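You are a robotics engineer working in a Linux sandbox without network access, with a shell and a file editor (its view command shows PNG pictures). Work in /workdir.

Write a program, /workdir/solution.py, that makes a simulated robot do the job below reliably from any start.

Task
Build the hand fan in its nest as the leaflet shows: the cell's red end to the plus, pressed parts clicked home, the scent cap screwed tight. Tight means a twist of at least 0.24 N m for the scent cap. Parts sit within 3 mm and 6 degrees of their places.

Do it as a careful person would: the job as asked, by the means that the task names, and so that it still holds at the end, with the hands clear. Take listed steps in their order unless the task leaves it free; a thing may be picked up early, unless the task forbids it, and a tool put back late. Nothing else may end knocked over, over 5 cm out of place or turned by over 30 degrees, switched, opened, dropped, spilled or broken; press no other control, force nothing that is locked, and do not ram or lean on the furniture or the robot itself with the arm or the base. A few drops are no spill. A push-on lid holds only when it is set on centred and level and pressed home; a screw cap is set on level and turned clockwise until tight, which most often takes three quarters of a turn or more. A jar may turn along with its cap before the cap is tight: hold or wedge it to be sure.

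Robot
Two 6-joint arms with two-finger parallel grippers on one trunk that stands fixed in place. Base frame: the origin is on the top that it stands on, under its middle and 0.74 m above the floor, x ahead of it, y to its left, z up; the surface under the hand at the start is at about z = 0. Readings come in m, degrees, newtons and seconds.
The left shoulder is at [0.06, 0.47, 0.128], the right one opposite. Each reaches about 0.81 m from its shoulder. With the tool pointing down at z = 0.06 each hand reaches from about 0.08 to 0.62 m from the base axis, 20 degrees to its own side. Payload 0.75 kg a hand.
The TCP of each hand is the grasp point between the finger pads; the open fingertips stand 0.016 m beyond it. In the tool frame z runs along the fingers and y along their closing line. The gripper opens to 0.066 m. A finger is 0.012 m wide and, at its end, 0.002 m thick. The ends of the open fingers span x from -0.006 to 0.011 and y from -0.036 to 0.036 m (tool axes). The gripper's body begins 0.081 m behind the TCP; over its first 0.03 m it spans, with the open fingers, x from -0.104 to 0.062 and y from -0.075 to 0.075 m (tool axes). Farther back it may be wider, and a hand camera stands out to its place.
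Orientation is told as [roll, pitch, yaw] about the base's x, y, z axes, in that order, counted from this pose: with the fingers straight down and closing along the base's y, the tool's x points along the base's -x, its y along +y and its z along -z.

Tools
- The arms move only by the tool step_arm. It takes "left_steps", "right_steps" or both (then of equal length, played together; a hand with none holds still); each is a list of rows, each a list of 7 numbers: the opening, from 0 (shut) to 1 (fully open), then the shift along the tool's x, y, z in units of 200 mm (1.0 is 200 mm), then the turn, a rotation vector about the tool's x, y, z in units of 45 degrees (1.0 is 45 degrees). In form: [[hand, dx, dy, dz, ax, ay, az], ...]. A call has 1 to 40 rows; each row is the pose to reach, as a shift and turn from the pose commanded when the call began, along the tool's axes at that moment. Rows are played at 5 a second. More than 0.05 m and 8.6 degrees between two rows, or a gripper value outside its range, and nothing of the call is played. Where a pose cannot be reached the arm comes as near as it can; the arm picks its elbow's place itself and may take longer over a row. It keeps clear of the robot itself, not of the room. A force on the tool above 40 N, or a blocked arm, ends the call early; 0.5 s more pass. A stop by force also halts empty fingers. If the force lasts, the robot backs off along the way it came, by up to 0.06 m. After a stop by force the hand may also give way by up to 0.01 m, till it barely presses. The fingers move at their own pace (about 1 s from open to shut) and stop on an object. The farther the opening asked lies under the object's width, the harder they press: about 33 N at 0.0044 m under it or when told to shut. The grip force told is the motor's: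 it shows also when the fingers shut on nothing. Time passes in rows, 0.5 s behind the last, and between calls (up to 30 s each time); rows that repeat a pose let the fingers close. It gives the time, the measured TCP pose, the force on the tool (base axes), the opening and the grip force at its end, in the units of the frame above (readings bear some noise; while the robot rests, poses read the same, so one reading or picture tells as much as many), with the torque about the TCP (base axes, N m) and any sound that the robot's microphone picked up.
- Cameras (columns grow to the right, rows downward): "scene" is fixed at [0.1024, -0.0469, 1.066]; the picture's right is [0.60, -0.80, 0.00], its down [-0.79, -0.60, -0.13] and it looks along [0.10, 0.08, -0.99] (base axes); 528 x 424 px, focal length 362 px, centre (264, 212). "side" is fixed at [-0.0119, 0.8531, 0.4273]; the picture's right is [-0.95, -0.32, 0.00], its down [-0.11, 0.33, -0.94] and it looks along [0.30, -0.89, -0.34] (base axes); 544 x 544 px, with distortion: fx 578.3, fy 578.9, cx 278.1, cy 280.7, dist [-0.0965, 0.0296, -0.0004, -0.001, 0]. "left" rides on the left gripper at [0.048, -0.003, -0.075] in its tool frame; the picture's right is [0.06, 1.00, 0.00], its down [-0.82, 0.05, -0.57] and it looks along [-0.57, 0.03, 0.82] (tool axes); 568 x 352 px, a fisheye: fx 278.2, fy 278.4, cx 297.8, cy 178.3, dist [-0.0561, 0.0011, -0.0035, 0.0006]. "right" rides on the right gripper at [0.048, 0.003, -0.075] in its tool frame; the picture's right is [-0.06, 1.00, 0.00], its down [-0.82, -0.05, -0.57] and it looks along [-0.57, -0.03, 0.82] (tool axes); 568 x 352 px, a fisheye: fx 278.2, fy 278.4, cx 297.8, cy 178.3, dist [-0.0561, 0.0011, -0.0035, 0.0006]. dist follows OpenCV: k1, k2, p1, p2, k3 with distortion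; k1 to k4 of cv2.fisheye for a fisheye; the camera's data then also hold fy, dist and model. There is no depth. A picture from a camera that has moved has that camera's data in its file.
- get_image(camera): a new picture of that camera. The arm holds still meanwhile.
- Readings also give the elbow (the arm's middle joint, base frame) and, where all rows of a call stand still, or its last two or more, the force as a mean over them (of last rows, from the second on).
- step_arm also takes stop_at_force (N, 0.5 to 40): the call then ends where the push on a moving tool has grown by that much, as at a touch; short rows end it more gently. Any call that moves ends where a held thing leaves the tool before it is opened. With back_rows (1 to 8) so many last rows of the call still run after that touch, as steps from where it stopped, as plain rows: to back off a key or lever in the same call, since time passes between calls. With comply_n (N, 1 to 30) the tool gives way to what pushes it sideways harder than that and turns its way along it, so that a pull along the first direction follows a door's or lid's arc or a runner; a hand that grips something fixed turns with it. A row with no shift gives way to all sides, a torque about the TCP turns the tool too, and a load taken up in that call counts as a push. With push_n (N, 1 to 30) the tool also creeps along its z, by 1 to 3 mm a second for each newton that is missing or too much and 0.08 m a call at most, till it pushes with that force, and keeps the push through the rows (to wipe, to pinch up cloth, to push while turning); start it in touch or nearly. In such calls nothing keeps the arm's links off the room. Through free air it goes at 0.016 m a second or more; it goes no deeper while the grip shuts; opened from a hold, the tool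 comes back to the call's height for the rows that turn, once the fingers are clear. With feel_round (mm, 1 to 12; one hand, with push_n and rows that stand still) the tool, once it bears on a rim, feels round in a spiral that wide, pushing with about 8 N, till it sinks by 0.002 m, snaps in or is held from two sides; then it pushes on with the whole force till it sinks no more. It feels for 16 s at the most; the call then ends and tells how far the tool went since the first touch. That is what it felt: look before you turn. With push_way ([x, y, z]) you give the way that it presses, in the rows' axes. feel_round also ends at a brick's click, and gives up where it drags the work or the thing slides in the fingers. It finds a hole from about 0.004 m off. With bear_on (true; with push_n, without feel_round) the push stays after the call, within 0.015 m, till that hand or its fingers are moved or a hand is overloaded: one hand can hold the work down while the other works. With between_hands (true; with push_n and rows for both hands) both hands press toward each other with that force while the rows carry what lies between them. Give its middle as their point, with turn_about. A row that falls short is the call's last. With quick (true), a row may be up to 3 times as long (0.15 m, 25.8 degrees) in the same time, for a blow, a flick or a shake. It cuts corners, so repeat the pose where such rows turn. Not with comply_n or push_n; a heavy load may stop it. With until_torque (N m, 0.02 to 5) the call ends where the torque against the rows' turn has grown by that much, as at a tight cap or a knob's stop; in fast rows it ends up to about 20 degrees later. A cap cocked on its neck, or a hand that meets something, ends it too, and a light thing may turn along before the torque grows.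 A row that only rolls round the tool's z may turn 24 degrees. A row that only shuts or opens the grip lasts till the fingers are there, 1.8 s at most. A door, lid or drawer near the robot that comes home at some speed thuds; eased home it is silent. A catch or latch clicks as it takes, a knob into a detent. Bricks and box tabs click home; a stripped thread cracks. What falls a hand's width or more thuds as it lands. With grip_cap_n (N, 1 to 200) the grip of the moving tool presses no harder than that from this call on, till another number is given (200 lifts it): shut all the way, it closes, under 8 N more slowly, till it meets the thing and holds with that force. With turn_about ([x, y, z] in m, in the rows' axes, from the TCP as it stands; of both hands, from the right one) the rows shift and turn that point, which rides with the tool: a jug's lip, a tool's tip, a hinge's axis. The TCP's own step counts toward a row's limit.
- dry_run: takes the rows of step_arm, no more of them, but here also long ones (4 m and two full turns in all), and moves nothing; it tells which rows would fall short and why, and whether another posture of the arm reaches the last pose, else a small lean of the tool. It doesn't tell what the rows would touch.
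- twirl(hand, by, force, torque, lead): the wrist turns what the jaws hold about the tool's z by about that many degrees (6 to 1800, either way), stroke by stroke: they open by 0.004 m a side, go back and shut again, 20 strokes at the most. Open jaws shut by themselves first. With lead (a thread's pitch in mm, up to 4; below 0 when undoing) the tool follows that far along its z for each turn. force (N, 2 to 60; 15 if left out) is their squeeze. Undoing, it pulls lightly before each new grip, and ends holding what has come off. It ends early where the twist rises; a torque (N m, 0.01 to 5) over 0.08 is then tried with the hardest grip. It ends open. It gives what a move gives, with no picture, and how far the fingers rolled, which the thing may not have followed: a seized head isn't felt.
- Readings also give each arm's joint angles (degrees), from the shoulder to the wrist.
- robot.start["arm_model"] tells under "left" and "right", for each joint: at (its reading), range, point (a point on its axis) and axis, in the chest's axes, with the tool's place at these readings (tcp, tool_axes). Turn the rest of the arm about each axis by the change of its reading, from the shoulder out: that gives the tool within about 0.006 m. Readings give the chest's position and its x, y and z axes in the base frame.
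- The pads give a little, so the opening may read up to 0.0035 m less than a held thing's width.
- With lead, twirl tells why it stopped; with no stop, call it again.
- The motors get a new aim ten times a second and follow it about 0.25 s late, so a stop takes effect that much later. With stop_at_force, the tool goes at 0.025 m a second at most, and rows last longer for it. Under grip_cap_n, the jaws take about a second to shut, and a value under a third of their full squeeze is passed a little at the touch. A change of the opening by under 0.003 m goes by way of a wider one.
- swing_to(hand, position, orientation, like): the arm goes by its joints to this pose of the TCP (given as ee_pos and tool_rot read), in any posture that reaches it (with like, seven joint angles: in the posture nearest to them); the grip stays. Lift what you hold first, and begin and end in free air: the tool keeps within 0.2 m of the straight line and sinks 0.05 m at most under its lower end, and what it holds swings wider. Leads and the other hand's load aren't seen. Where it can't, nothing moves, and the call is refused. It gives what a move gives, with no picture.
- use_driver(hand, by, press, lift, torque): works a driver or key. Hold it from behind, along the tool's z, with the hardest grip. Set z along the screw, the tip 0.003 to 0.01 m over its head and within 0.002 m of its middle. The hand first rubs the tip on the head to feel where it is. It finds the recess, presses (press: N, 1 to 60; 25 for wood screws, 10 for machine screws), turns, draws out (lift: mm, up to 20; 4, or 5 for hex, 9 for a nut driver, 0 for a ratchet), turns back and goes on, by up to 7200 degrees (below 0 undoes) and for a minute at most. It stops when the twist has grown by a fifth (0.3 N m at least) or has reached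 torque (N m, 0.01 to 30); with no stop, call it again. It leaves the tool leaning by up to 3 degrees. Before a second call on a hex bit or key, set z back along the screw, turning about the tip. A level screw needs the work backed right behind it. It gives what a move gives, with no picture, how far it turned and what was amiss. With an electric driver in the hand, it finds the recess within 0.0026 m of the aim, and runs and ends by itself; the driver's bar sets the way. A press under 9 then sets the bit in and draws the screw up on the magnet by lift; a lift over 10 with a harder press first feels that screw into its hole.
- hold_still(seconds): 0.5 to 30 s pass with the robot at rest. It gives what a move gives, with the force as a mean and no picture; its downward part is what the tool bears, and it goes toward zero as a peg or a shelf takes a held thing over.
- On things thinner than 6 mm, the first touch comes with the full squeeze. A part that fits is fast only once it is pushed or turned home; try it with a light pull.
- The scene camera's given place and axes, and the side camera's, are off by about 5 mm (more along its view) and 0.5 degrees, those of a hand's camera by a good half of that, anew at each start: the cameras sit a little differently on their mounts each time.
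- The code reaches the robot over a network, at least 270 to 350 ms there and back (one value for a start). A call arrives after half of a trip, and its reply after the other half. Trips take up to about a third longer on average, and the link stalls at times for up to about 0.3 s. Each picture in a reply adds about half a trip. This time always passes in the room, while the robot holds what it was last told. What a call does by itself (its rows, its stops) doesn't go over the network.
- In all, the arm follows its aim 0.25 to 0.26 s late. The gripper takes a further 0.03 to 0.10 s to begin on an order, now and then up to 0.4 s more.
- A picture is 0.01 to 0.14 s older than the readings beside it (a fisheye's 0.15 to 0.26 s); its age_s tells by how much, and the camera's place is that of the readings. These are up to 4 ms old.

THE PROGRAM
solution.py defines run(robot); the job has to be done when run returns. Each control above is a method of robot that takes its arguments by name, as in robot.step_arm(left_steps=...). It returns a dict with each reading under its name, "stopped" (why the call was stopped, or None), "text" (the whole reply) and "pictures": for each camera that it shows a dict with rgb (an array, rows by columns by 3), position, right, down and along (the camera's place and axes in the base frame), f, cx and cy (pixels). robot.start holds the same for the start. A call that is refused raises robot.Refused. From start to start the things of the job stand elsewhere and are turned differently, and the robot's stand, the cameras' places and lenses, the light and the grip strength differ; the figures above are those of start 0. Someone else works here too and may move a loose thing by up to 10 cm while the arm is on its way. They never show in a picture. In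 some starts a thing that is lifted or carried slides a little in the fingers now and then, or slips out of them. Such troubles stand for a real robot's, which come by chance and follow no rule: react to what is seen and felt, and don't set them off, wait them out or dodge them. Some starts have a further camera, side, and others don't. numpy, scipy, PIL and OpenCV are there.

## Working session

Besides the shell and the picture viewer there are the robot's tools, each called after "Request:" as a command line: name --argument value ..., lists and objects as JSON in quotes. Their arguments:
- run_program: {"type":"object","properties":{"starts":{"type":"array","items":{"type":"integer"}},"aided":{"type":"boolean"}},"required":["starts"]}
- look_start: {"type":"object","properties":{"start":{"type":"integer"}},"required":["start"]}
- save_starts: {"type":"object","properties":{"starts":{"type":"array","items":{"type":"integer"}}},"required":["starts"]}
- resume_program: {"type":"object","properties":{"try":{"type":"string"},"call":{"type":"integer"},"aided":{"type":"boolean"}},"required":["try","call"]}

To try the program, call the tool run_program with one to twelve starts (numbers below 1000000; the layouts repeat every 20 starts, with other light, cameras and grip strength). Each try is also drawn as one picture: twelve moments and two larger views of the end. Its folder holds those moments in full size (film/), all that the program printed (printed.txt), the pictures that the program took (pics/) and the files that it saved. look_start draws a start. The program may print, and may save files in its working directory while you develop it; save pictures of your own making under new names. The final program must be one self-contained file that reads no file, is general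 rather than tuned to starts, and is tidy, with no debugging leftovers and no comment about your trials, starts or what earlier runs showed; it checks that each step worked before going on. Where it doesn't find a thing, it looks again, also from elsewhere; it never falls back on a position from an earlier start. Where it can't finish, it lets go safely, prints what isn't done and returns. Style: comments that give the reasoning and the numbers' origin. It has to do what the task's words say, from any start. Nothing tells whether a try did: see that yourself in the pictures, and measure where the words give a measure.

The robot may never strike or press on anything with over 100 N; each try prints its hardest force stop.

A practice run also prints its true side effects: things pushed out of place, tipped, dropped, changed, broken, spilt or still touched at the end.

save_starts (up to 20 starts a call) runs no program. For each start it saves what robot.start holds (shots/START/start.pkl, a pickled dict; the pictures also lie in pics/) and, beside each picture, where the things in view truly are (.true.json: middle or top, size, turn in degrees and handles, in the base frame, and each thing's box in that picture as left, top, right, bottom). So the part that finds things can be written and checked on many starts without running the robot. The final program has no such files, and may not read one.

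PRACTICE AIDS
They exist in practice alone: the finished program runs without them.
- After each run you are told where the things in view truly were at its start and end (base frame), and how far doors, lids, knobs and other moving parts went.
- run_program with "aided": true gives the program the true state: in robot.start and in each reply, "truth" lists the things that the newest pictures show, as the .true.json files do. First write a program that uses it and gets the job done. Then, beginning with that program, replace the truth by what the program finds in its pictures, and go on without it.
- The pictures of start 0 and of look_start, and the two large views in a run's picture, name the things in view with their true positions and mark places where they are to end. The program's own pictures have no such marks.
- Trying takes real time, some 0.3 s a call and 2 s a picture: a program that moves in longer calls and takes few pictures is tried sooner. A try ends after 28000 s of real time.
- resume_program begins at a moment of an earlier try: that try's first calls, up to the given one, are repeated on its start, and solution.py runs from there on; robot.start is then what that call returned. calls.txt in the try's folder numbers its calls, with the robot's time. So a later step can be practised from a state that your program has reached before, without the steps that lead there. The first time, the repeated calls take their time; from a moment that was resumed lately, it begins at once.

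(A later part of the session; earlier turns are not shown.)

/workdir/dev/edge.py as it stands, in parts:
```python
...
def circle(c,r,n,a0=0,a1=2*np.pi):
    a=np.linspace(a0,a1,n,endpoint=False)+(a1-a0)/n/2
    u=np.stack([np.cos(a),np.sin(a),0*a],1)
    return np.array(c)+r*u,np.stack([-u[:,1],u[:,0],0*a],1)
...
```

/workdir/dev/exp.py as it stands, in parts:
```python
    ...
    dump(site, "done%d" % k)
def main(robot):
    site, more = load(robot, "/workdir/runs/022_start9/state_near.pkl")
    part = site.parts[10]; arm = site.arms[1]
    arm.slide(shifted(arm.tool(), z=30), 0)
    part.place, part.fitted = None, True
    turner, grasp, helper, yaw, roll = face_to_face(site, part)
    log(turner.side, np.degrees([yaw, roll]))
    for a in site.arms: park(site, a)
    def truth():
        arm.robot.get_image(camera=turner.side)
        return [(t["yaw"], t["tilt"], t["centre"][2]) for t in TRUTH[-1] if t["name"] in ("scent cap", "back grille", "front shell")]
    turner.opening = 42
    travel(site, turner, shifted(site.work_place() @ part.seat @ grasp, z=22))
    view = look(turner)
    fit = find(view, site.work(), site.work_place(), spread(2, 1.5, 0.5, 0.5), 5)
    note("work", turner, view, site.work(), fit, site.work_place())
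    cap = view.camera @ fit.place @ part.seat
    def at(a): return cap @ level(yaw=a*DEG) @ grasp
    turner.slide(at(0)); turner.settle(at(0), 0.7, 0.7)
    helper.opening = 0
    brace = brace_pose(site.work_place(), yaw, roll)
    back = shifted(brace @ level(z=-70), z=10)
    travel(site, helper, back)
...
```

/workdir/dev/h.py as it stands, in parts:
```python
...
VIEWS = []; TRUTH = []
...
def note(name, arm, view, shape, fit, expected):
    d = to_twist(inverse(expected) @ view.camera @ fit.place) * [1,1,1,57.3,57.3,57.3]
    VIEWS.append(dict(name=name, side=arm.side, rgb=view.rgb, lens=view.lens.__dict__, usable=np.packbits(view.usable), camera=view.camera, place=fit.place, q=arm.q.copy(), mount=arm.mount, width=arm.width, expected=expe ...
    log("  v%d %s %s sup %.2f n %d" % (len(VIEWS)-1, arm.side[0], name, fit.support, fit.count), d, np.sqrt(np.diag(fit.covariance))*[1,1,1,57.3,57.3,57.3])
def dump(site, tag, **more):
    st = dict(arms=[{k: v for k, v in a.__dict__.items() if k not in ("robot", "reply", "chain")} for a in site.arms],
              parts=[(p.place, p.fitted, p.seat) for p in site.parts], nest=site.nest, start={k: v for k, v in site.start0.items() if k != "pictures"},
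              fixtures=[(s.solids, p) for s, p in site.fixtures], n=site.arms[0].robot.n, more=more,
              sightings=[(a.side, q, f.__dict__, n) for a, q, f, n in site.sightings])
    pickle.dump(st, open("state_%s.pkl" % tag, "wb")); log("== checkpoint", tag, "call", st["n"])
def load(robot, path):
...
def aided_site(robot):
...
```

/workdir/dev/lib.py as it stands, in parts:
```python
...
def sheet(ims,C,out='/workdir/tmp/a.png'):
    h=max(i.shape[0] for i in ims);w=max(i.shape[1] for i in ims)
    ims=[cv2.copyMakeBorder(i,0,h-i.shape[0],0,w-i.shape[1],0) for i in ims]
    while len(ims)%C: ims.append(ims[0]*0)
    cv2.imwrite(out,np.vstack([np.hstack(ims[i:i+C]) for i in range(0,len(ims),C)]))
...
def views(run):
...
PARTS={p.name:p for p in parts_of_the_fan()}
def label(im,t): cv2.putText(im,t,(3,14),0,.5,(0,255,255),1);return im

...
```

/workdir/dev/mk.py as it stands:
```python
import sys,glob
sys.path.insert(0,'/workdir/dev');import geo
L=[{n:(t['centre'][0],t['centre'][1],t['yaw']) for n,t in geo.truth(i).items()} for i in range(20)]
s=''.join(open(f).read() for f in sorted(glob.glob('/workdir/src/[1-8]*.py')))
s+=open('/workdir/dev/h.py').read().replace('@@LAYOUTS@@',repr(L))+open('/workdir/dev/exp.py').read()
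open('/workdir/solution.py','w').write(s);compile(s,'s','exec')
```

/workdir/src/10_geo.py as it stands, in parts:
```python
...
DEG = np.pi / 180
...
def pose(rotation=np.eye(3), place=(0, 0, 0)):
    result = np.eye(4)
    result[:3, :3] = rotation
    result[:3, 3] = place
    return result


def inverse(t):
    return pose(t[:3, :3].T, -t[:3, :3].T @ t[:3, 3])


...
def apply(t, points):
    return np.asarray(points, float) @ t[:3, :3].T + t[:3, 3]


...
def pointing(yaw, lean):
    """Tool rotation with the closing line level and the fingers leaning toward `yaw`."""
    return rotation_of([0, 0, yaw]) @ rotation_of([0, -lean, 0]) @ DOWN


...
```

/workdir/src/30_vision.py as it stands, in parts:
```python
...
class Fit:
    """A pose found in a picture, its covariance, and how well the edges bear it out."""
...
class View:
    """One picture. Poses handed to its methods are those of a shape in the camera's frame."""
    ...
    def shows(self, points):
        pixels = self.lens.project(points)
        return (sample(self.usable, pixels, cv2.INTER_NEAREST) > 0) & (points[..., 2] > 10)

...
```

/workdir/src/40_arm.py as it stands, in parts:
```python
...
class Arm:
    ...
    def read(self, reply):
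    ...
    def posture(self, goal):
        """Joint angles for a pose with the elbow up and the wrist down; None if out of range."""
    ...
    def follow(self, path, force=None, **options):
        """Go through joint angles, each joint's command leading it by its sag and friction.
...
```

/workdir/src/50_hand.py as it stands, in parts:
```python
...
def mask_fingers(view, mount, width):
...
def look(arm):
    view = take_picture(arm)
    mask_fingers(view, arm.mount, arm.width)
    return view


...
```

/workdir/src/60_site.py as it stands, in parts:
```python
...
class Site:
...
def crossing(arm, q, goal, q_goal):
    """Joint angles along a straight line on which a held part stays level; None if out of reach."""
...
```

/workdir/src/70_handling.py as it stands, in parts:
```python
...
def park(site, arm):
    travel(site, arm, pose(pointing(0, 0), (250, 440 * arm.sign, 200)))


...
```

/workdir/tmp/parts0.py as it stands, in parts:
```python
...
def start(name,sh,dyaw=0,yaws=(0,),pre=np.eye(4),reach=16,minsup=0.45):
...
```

Request:
resume_program --try "022_start9" --call 746 --aided true

```text
start 9: the program ran to its end; ended at 1137 s after 168 calls; force stops 0; side effects: hf grille is still touched; picture: runs/024_start9/film.png
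truly, at the start (base frame, m): front shell middle [0.147, 0.288, 0.017], turned -159.0 degrees; power key middle [0.172, 0.159, 0.006], turned 163.0 degrees; speed board middle [0.425, 0.206, 0.014], turned 32.0 degrees; scent pad middle [0.128, -0.226, 0.005], turned 64.0 degrees; motor middle [0.331, 0.216, 0.014], turned -30.0 degrees; five-blade impeller middle [0.189, 0.045, 0.008], turned -148.0 degrees; short cell middle [0.24, -0.129, 0.009], turned 74.0 degrees; handle cover middle [0.33, -0.175, 0.01], turned -93.0 degrees; speed wheel middle [0.132, -0.057, 0.006], turned 111.0 degrees; back grille middle [0.312, -0.291, 0.015], turned 87.0 degrees; scent cap middle [0.169, -0.358, 0.007], turned -110.0 degrees; hand fan leaflet middle [0.489, -0.06, 0.133], turned -90.0 degrees; short cell rest middle [0.22, -0.175, 0.004], turned 0.0 degrees; three-blade propeller middle [0.284, -0.469, 0.01], turned -70.0 degrees
truly, at the end (base frame, m): front shell middle [0.248, -0.06, 0.027], turned -90.0 degrees; motor middle [0.301, -0.06, 0.03], turned -52.0 degrees; five-blade impeller middle [0.301, -0.06, 0.042], turned -163.0 degrees; handle cover middle [0.212, -0.06, 0.045], turned -90.0 degrees; speed wheel middle [0.245, -0.06, 0.061], turned 172.0 degrees; back grille middle [0.301, -0.06, 0.053], turned 76.0 degrees; scent cap middle [0.301, -0.06, 0.07], turned -142.0 degrees; short cell rest middle [0.22, -0.175, 0.004], turned 0.0 degrees; hand fan leaflet middle [0.489, -0.06, 0.133], turned -90.0 degrees; three-blade propeller middle [0.284, -0.469, 0.01], turned -70.0 degrees; speed knob middle [0.18, -0.5, 0.007], turned -90.0 degrees
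```

```bash
cd /workdir; cat runs/024_start9/notes.txt; ls runs/024_start9/pics | tail -60 | head -20
```

```text
left [440.  90.]
  v0 l work sup 0.63 n 784 [-0.4   0.25  1.11  0.08 -0.35 -0.04] [0.06 0.13 0.09 0.12 0.07 0.07]
helper q [ 36.85  -5.88 138.45  86.48  34.26 -26.9 ] [ 0.57 -0.37  0.95]
  v1 r work sup 0.67 n 476 [-3.87 -0.99 -1.97 -0.42  0.21  0.24] [0.22 0.34 0.19 0.18 0.18 0.36]
helper [-1.01 -0.35  5.33]
    F 0.0 [ 0.07 -0.17  2.95] [1.9 0.3 3.6] w 0.0
    F 0.0 [-0.04  0.38  2.64] [0.8 0.6 5.3] w 0.0
    F 2.0 [0.96 1.67 2.66] [0.6 0.9 7. ] w 0.0
    F 4.0 [1.21 2.22 2.44] [ 0.2 -1.8  9.6] w 0.0
    F 6.0 [1.35 3.16 2.24] [ 0.9 -2.3 11.3] w 0.0
    F 8.0 [1.72 3.69 2.21] [-0.7 -3.3 15.7] w 0.0
    F 10.0 [1.68 3.8  1.94] [-2.6 -4.1 19.2] w 0.0
== checkpoint braced call 780
[(-90.0, 0, 0.027), (110.0, 0, 0.053), (-64.0, 0, 0.07)]
      tz [0.05 0.04 0.03 0.03]
      tz [0.04 0.05 0.06]
15 turn 15.1 [ 0.9   0.03 -0.81] net 0.01 w 28.5 32.5 [1.68 3.8  1.94] ['snap'] [(-90.0, 0, 0.027), (110.0, 0, 0.053), (-69.0, 0, 0.07)]
      tz [0.13 0.07 0.06]
10 turn 10.1 [ 0.84 -0.   -0.77] net 0.05 w 28.5 33.1 [1.68 3.8  1.94] ['snap'] [(-90.0, 0, 0.027), (110.0, 0, 0.053), (-74.0, 0, 0.07)]
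      tz [0.08 0.14 0.1 ]
5 turn 5.1 [ 0.57 -0.04 -0.64] net 0.07 w 28.5 32.6 [1.68 3.8  1.94] ['snap'] [(-90.0, 0, 0.027), (110.0, 0, 0.053), (-79.0, 0, 0.07)]
      tz [0.15 0.14 0.11]
0 turn 0.3 [ 0.56  0.05 -0.64] net 0.10 w 28.5 33.6 [1.68 3.8  1.94] ['snap'] [(-90.0, 0, 0.027), (110.0, 0, 0.053), (-84.0, 0, 0.07)]
      tz [0.27 0.29 0.21]
-5 turn -4.5 [ 0.64 -0.08 -0.7 ] net 0.22 w 28.5 33.2 [1.68 3.8  1.94] ['snap'] [(-90.0, 0, 0.027), (110.0, 0, 0.053), (-88.0, 0, 0.07)]
      tz [0.27 0.14 0.15]
-10 turn -10.0 [ 0.59 -0.24 -0.69] net 0.15 w 28.5 33.3 [1.68 3.8  1.94] ['snap'] [(-90.0, 0, 0.027), (109.0, 0, 0.053), (-94.0, 0, 0.07)]
      tz [0.32 0.27 0.24]
-15 turn -14.6 [ 0.51 -0.13 -0.64] net 0.24 w 28.5 33.0 [1.68 3.8  1.94] ['snap'] [(-90.0, 0, 0.027), (108.0, 0, 0.053), (-98.0, 0, 0.07)]
      tz [0.36 0.22 0.19]
-20 turn -19.8 [ 0.57  0.04 -0.78] net 0.22 w 28.5 33.0 [1.68 3.8  1.94] ['snap'] [(-90.0, 0, 0.027), (106.0, 0, 0.053), (-104.0, 0, 0.07)]
[(-90.0, 0, 0.027), (106.0, 0, 0.053), (-103.0, 0, 0.07)]
      tz [0.07 0.03 0.09 0.09]
      tz [0.31 0.23 0.25]
15 turn 15.4 [ 1.38  0.59 -0.82] net 0.19 w 28.6 33.2 [1.68 3.8  1.94] ['snap'] [(-90.0, 0, 0.027), (106.0, 0, 0.053), (-104.0, 0, 0.07)]
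      tz [0.42 0.29 0.21]
10 turn 10.3 [ 1.65 -0.15 -1.  ] net 0.23 w 28.5 33.6 [1.68 3.8  1.94] ['snap'] [(-90.0, 0, 0.027), (104.0, 0, 0.053), (-106.0, 0, 0.07)]
      tz [0.42 0.23 0.25]
5 turn 5.5 [ 1.66 -0.1  -0.95] net 0.23 w 28.5 32.9 [1.68 3.8  1.94] ['snap'] [(-90.0, 0, 0.027), (102.0, 0, 0.053), (-111.0, 0, 0.07)]
      tz [0.46 0.27 0.25]
0 turn 0.5 [ 1.44  0.13 -0.9 ] net 0.25 w 28.6 33.1 [1.68 3.8  1.94] ['snap'] [(-90.0, 0, 0.027), (99.0, 0, 0.053), (-115.0, 0, 0.07)]
      tz [0.46 0.31 0.25]
-5 turn -4.5 [ 1.4   0.07 -0.94] net 0.27 w 28.6 33.1 [1.68 3.8  1.94] ['snap'] [(-90.0, 0, 0.027), (97.0, 0, 0.053), (-120.0, 0, 0.07)]
      tz [0.41 0.22 0.25]
-10 turn -9.4 [ 1.34 -0.12 -0.85] net 0.22 w 28.6 32.7 [1.68 3.8  1.94] ['snap'] [(-90.0, 0, 0.027), (94.0, 0, 0.053), (-124.0, 0, 0.07)]
      tz [0.44 0.35 0.35]
-15 turn -14.3 [ 1.11 -0.41 -0.85] net 0.31 w 28.6 32.6 [1.68 3.8  1.94] ['snap'] [(-90.0, 0, 0.027), (91.0, 0, 0.053), (-127.0, 0, 0.07)]
      tz [0.53 0.35 0.36]
-20 turn -19.4 [ 1.01 -0.32 -0.92] net 0.34 w 28.6 33.2 [1.68 3.8  1.94] ['snap'] [(-90.0, 0, 0.027), (88.0, 0, 0.053), (-130.0, 0, 0.07)]
[(-90.0, 0, 0.027), (89.0, 0, 0.053), (-129.0, 0, 0.07)]
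      tz [0.07 0.04 0.04 0.06]
      tz [0.39 0.25 0.26]
15 turn 15.6 [1.59 0.83 0.15] net 0.25 w 29.0 33.1 [1.68 3.8  1.94] ['snap'] [(-90.0, 0, 0.027), (88.0, 0, 0.053), (-131.0, 0, 0.07)]
      tz [0.49 0.36 0.36]
10 turn 10.7 [1.69 0.41 0.05] net 0.35 w 28.9 33.8 [1.68 3.8  1.94] ['snap'] [(-90.0, 0, 0.027), (85.0, 0, 0.053), (-133.0, 0, 0.07)]
      tz [0.51 0.41 0.41]
5 turn 5.8 [1.65 1.04 0.02] net 0.39 w 29.0 33.3 [1.68 3.8  1.94] ['snap'] [(-90.0, 0, 0.027), (83.0, 0, 0.053), (-136.0, 0, 0.07)]
      tz [0.56 0.39 0.39]
0 turn 0.5 [2.03 0.61 0.16] net 0.39 w 28.7 32.9 [1.68 3.8  1.94] ['snap'] [(-90.0, 0, 0.027), (81.0, 0, 0.053), (-138.0, 0, 0.07)]
      tz [0.42 0.36 0.34]
-5 turn -4.2 [ 2.23  1.36 -0.  ] net 0.32 w 29.0 32.6 [1.68 3.8  1.94] ['snap'] [(-90.0, 0, 0.027), (80.0, 0, 0.053), (-139.0, 0, 0.07)]
      tz [0.55 0.44 0.4 ]
-10 turn -9.4 [ 2.39  1.18 -0.02] net 0.41 w 29.2 32.7 [1.68 3.8  1.94] ['snap'] [(-90.0, 0, 0.027), (78.0, 0, 0.053), (-141.0, 0, 0.07)]
      tz [0.49 0.39 0.36]
-15 turn -14.1 [ 2.51  1.03 -0.04] net 0.36 w 29.2 32.7 [1.68 3.8  1.94] ['snap'] [(-90.0, 0, 0.027), (76.0, 0, 0.053), (-142.0, 0, 0.07)]
      tz [0.38 0.33 0.33]
-20 turn -19.1 [ 2.76  1.66 -0.3 ] net 0.29 w 28.7 32.6 [1.68 3.8  1.94] ['snap'] [(-90.0, 0, 0.027), (76.0, 0, 0.053), (-143.0, 0, 0.07)]
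[(-90.0, 0, 0.027), (76.0, 0, 0.053), (-142.0, 0, 0.07)]
848_left.json
848_left.png
849_right.json
849_right.png
850_left.json
850_left.png
861_left.json
861_left.png
865_left.json
865_left.png
869_left.json
869_left.png
873_left.json
873_left.png
877_left.json
877_left.png
881_left.json
881_left.png
885_left.json
885_left.png
```

View /workdir/runs/024_start9/film.png

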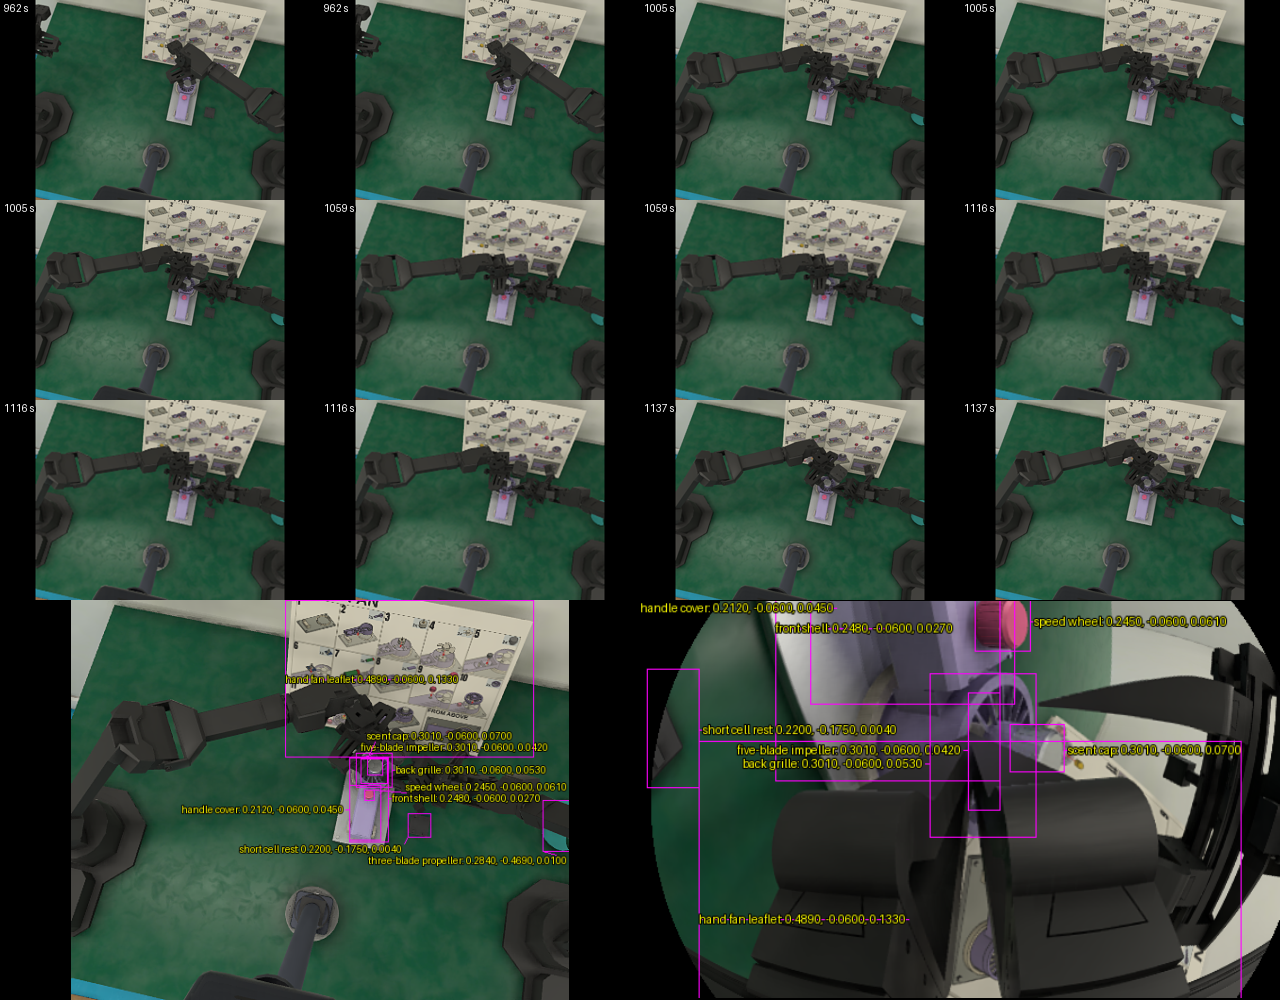

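```bash
cd /workdir; ls shots; cat > tmp/t.py <<'EOF'
exec(open('/workdir/dev/lib.py').read())
ims=[]
for i in range(20):
    s=pickle.load(open(f'shots/{i}/start.pkl','rb'))
    ims.append(label(cv2.resize(np.ascontiguousarray(s['pictures']['scene']['rgb'][...,::-1]),None,fx=.75,fy=.75,interpolation=cv2.INTER_AREA),str(i)))
sheet(ims,5)
EOF
python3 tmp/t.py
```

```text
0
1
10
11
12
13
14
15
16
17
18
19
2
3
4
5
6
7
8
9
```

View /workdir/tmp/a.png

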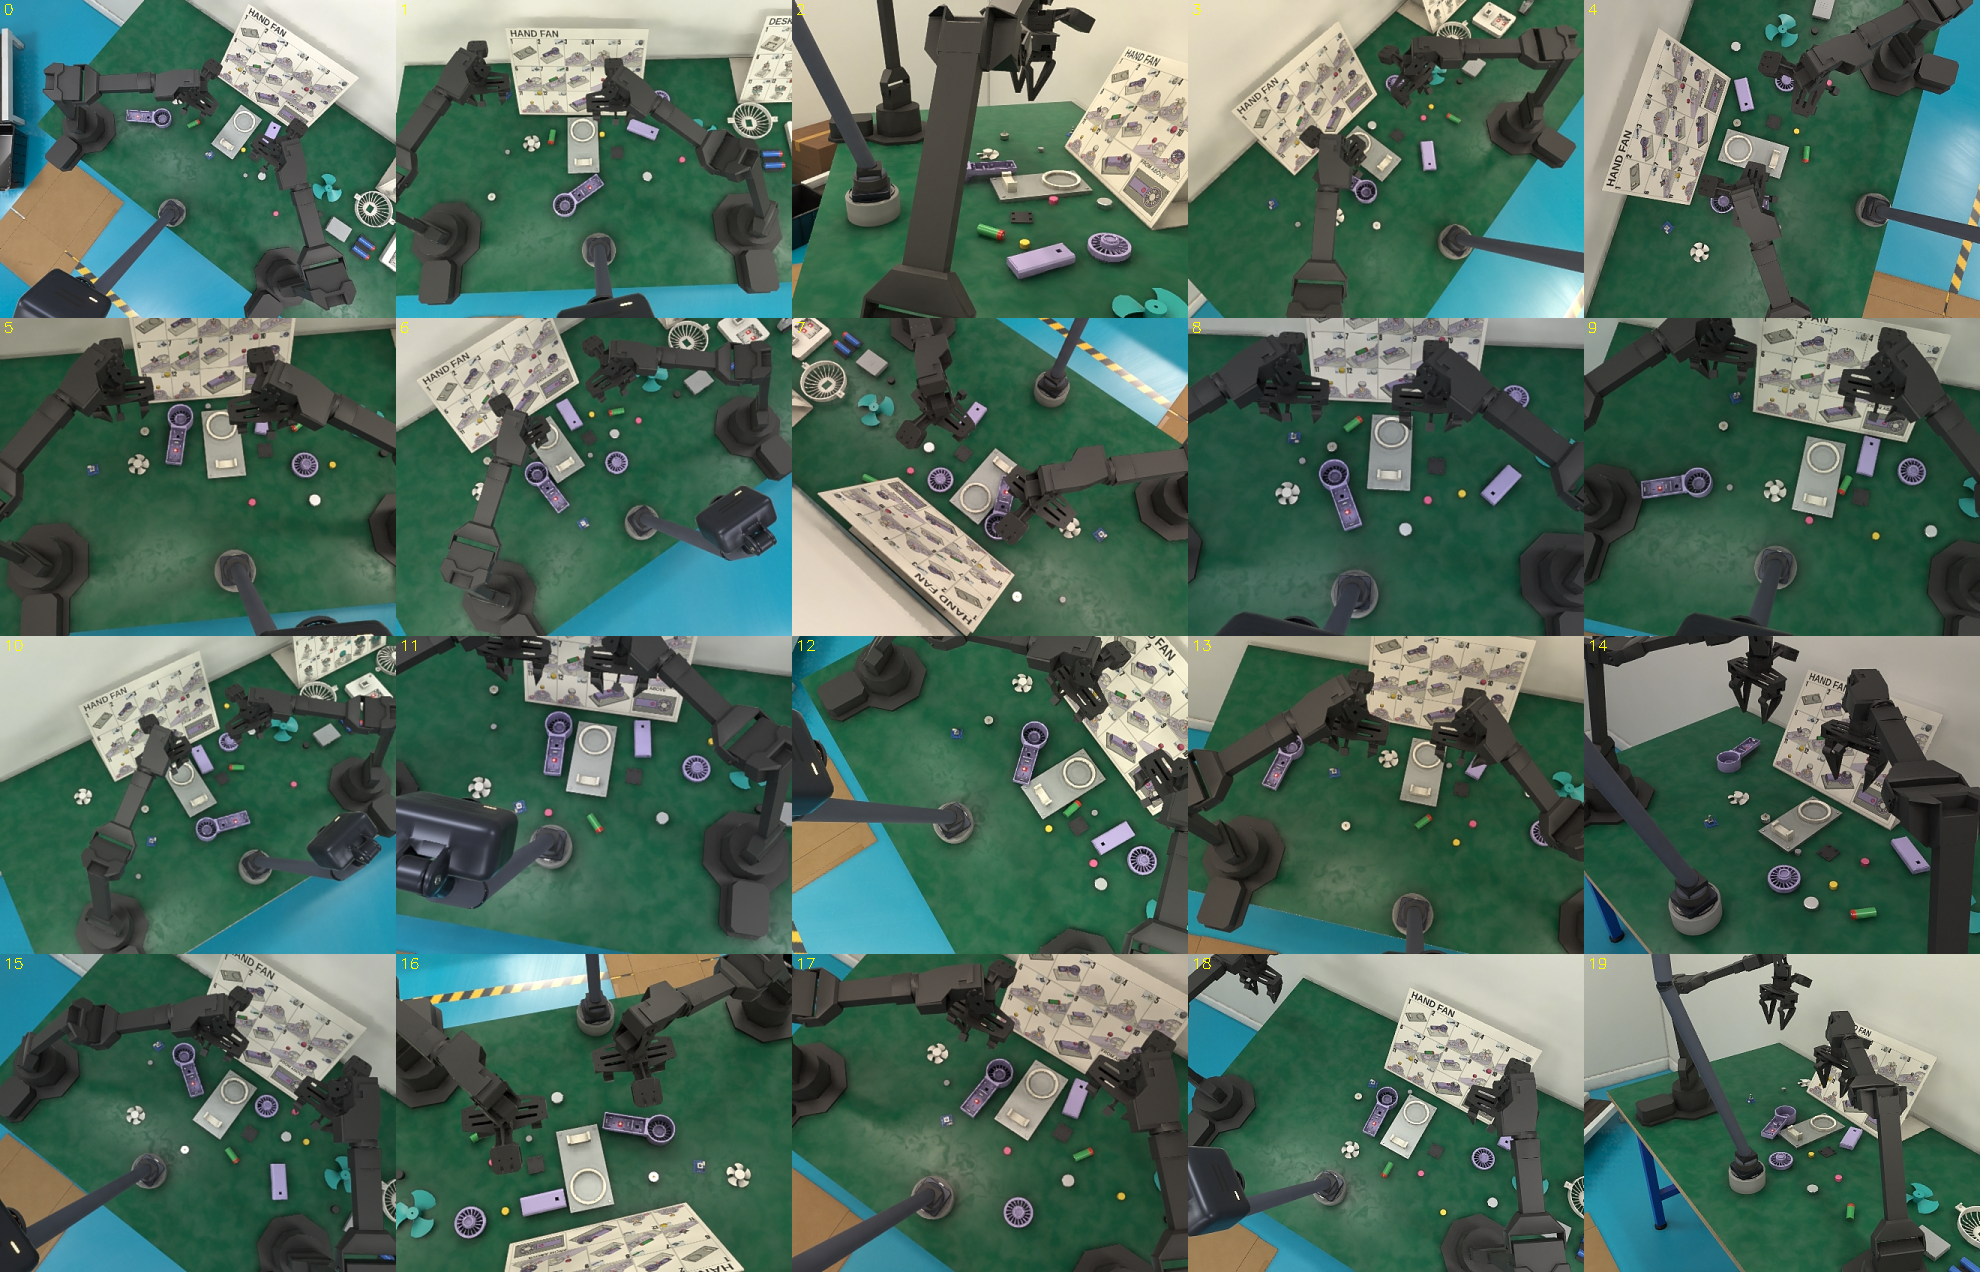

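```bash
cd /workdir; cat > tmp/t.py <<'EOF'
exec(open('/workdir/dev/lib.py').read())
class R: pass
r=R(); r.start=pickle.load(open('/workdir/shots/0/start.pkl','rb'))
site=Site(r)
V={v.side:v for v in views('024')}
X,Y=np.meshgrid(np.arange(700,0,-4.),np.arange(600,-600,-4.),indexing='ij');P=np.stack([X,Y,X*0],-1)
cnt=0*X;best=0*X+999
for arm in site.arms:
    pic=r.start['pictures'][arm.side]
    for x,y,lean in ((220,330,-24),(320,370,-12),(360,390,2),(360,390,20),(350,120,8),(300,110,-10),(180,130,-15)):
        T=pose(pointing(0,lean*DEG),(x,y*arm.sign,215)); q=arm.posture(T); print(None if q is None else np.degrees(q).round())
        v=View(pic,T@V[arm.side].mount); rows,cols=np.indices(v.usable.shape); v.usable[np.hypot(rows-176,cols-284)>262]=0; mask_fingers(v,V[arm.side].mount,66)
        C=apply(inverse(v.camera),P); ok=v.shows(C); d=np.linalg.norm(C,axis=-1); cnt+=ok&(d<430); best=np.where(ok,np.minimum(best,d),best)
im=np.hstack([cv2.applyColorMap((cnt*40).clip(0,255).astype(np.uint8),2),cv2.applyColorMap(((best-280)*1.2).clip(0,255).astype(np.uint8),2)])
im=cv2.resize(im,None,fx=2.5,fy=2.5,interpolation=0)
for i in range(20):
    for n,t in oldgeo.truth(i).items():
        if n in PARTS:
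            for o in (0,300): cv2.circle(im,(int(((600-t['centre'][1]*1000)/4+o)*2.5),int((700-t['centre'][0]*1000)/4*2.5)),2,(255,255,255),-1)
cv2.imwrite('tmp/a.png',im)
EOF
python3 tmp/t.py
```

```text
[ 30. -15. 112.  12. 104.  31.]
[ 18.  -8. 102.   4.  97.  18.]
[ 15. -10. 104.  -1.  84.  15.]
[ 19. -21. 116.  -7.  66.  21.]
[53. 16. 72. -6. 87. 53.]
[ 53.  19.  67.   8. 100.  54.]
[63.  4. 89. 13. 94. 63.]
[ 30. -15. 112.  12. 104.  31.]
[ 18.  -8. 102.   4.  97.  18.]
[ 15. -10. 104.  -1.  84.  15.]
[ 19. -21. 116.  -7.  66.  21.]
[53. 16. 72. -6. 87. 53.]
[ 53.  19.  67.   8. 100.  54.]
[63.  4. 89. 13. 94. 63.]
```

View /workdir/tmp/a.png

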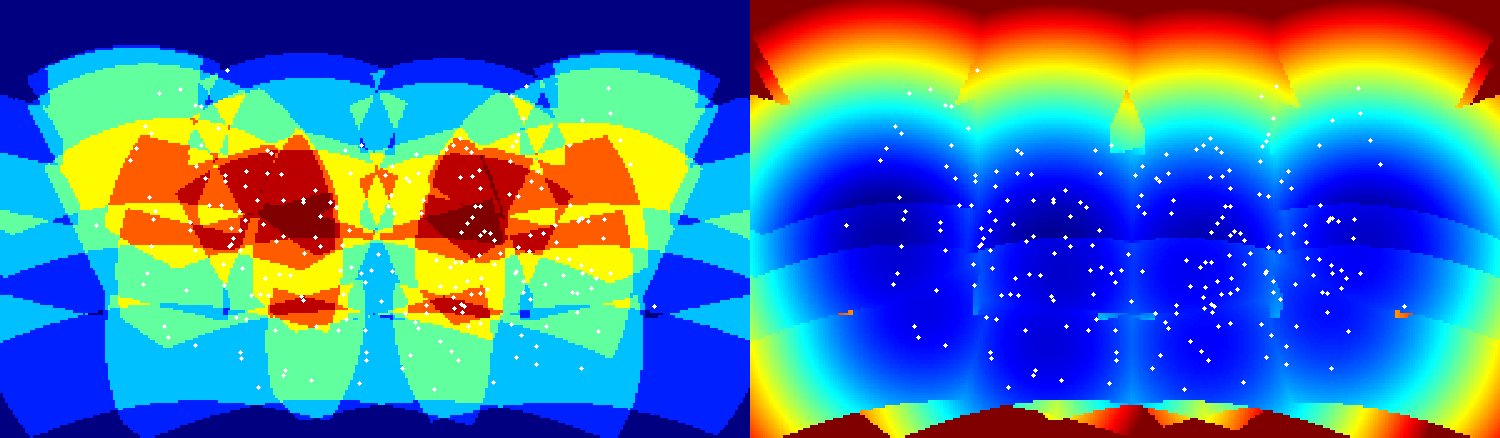

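```bash
cd /workdir; cp dev/exp.py dev/exp_cap.py; python3 - <<'EOF'
s=open('/workdir/dev/exp.py').read()
s=s[:s.index("def main")]+'''def main(robot):
    global sight_nest
    inner, sight_nest = sight_nest, lambda *a: None
    site = aided_site(robot)
    for arm in site.arms:
        for x,y,lean in ((220,330,-24),(180,130,-15),(300,110,-10),(350,120,8),(390,380,20),(370,390,2),(320,370,-12)):
            goal = pose(pointing(0,lean*DEG),(x,y*arm.sign,215))
            arm.follow(crossing(arm, arm.q, goal, arm.posture(goal)))
            view = look(arm)
            note("survey", arm, view, None, Fit(np.eye(4), np.eye(6), 0, 0), np.eye(4)); VIEWS[-1]["truth"] = TRUTH[-1]
        park(site, arm)
    for a in site.arms:
        inner(site, a); park(site, a)
    dump(site, "sighted")
'''
open('/workdir/dev/exp.py','w').write(s)
EOF
python3 dev/mk.py
```

```text
(no output)
```

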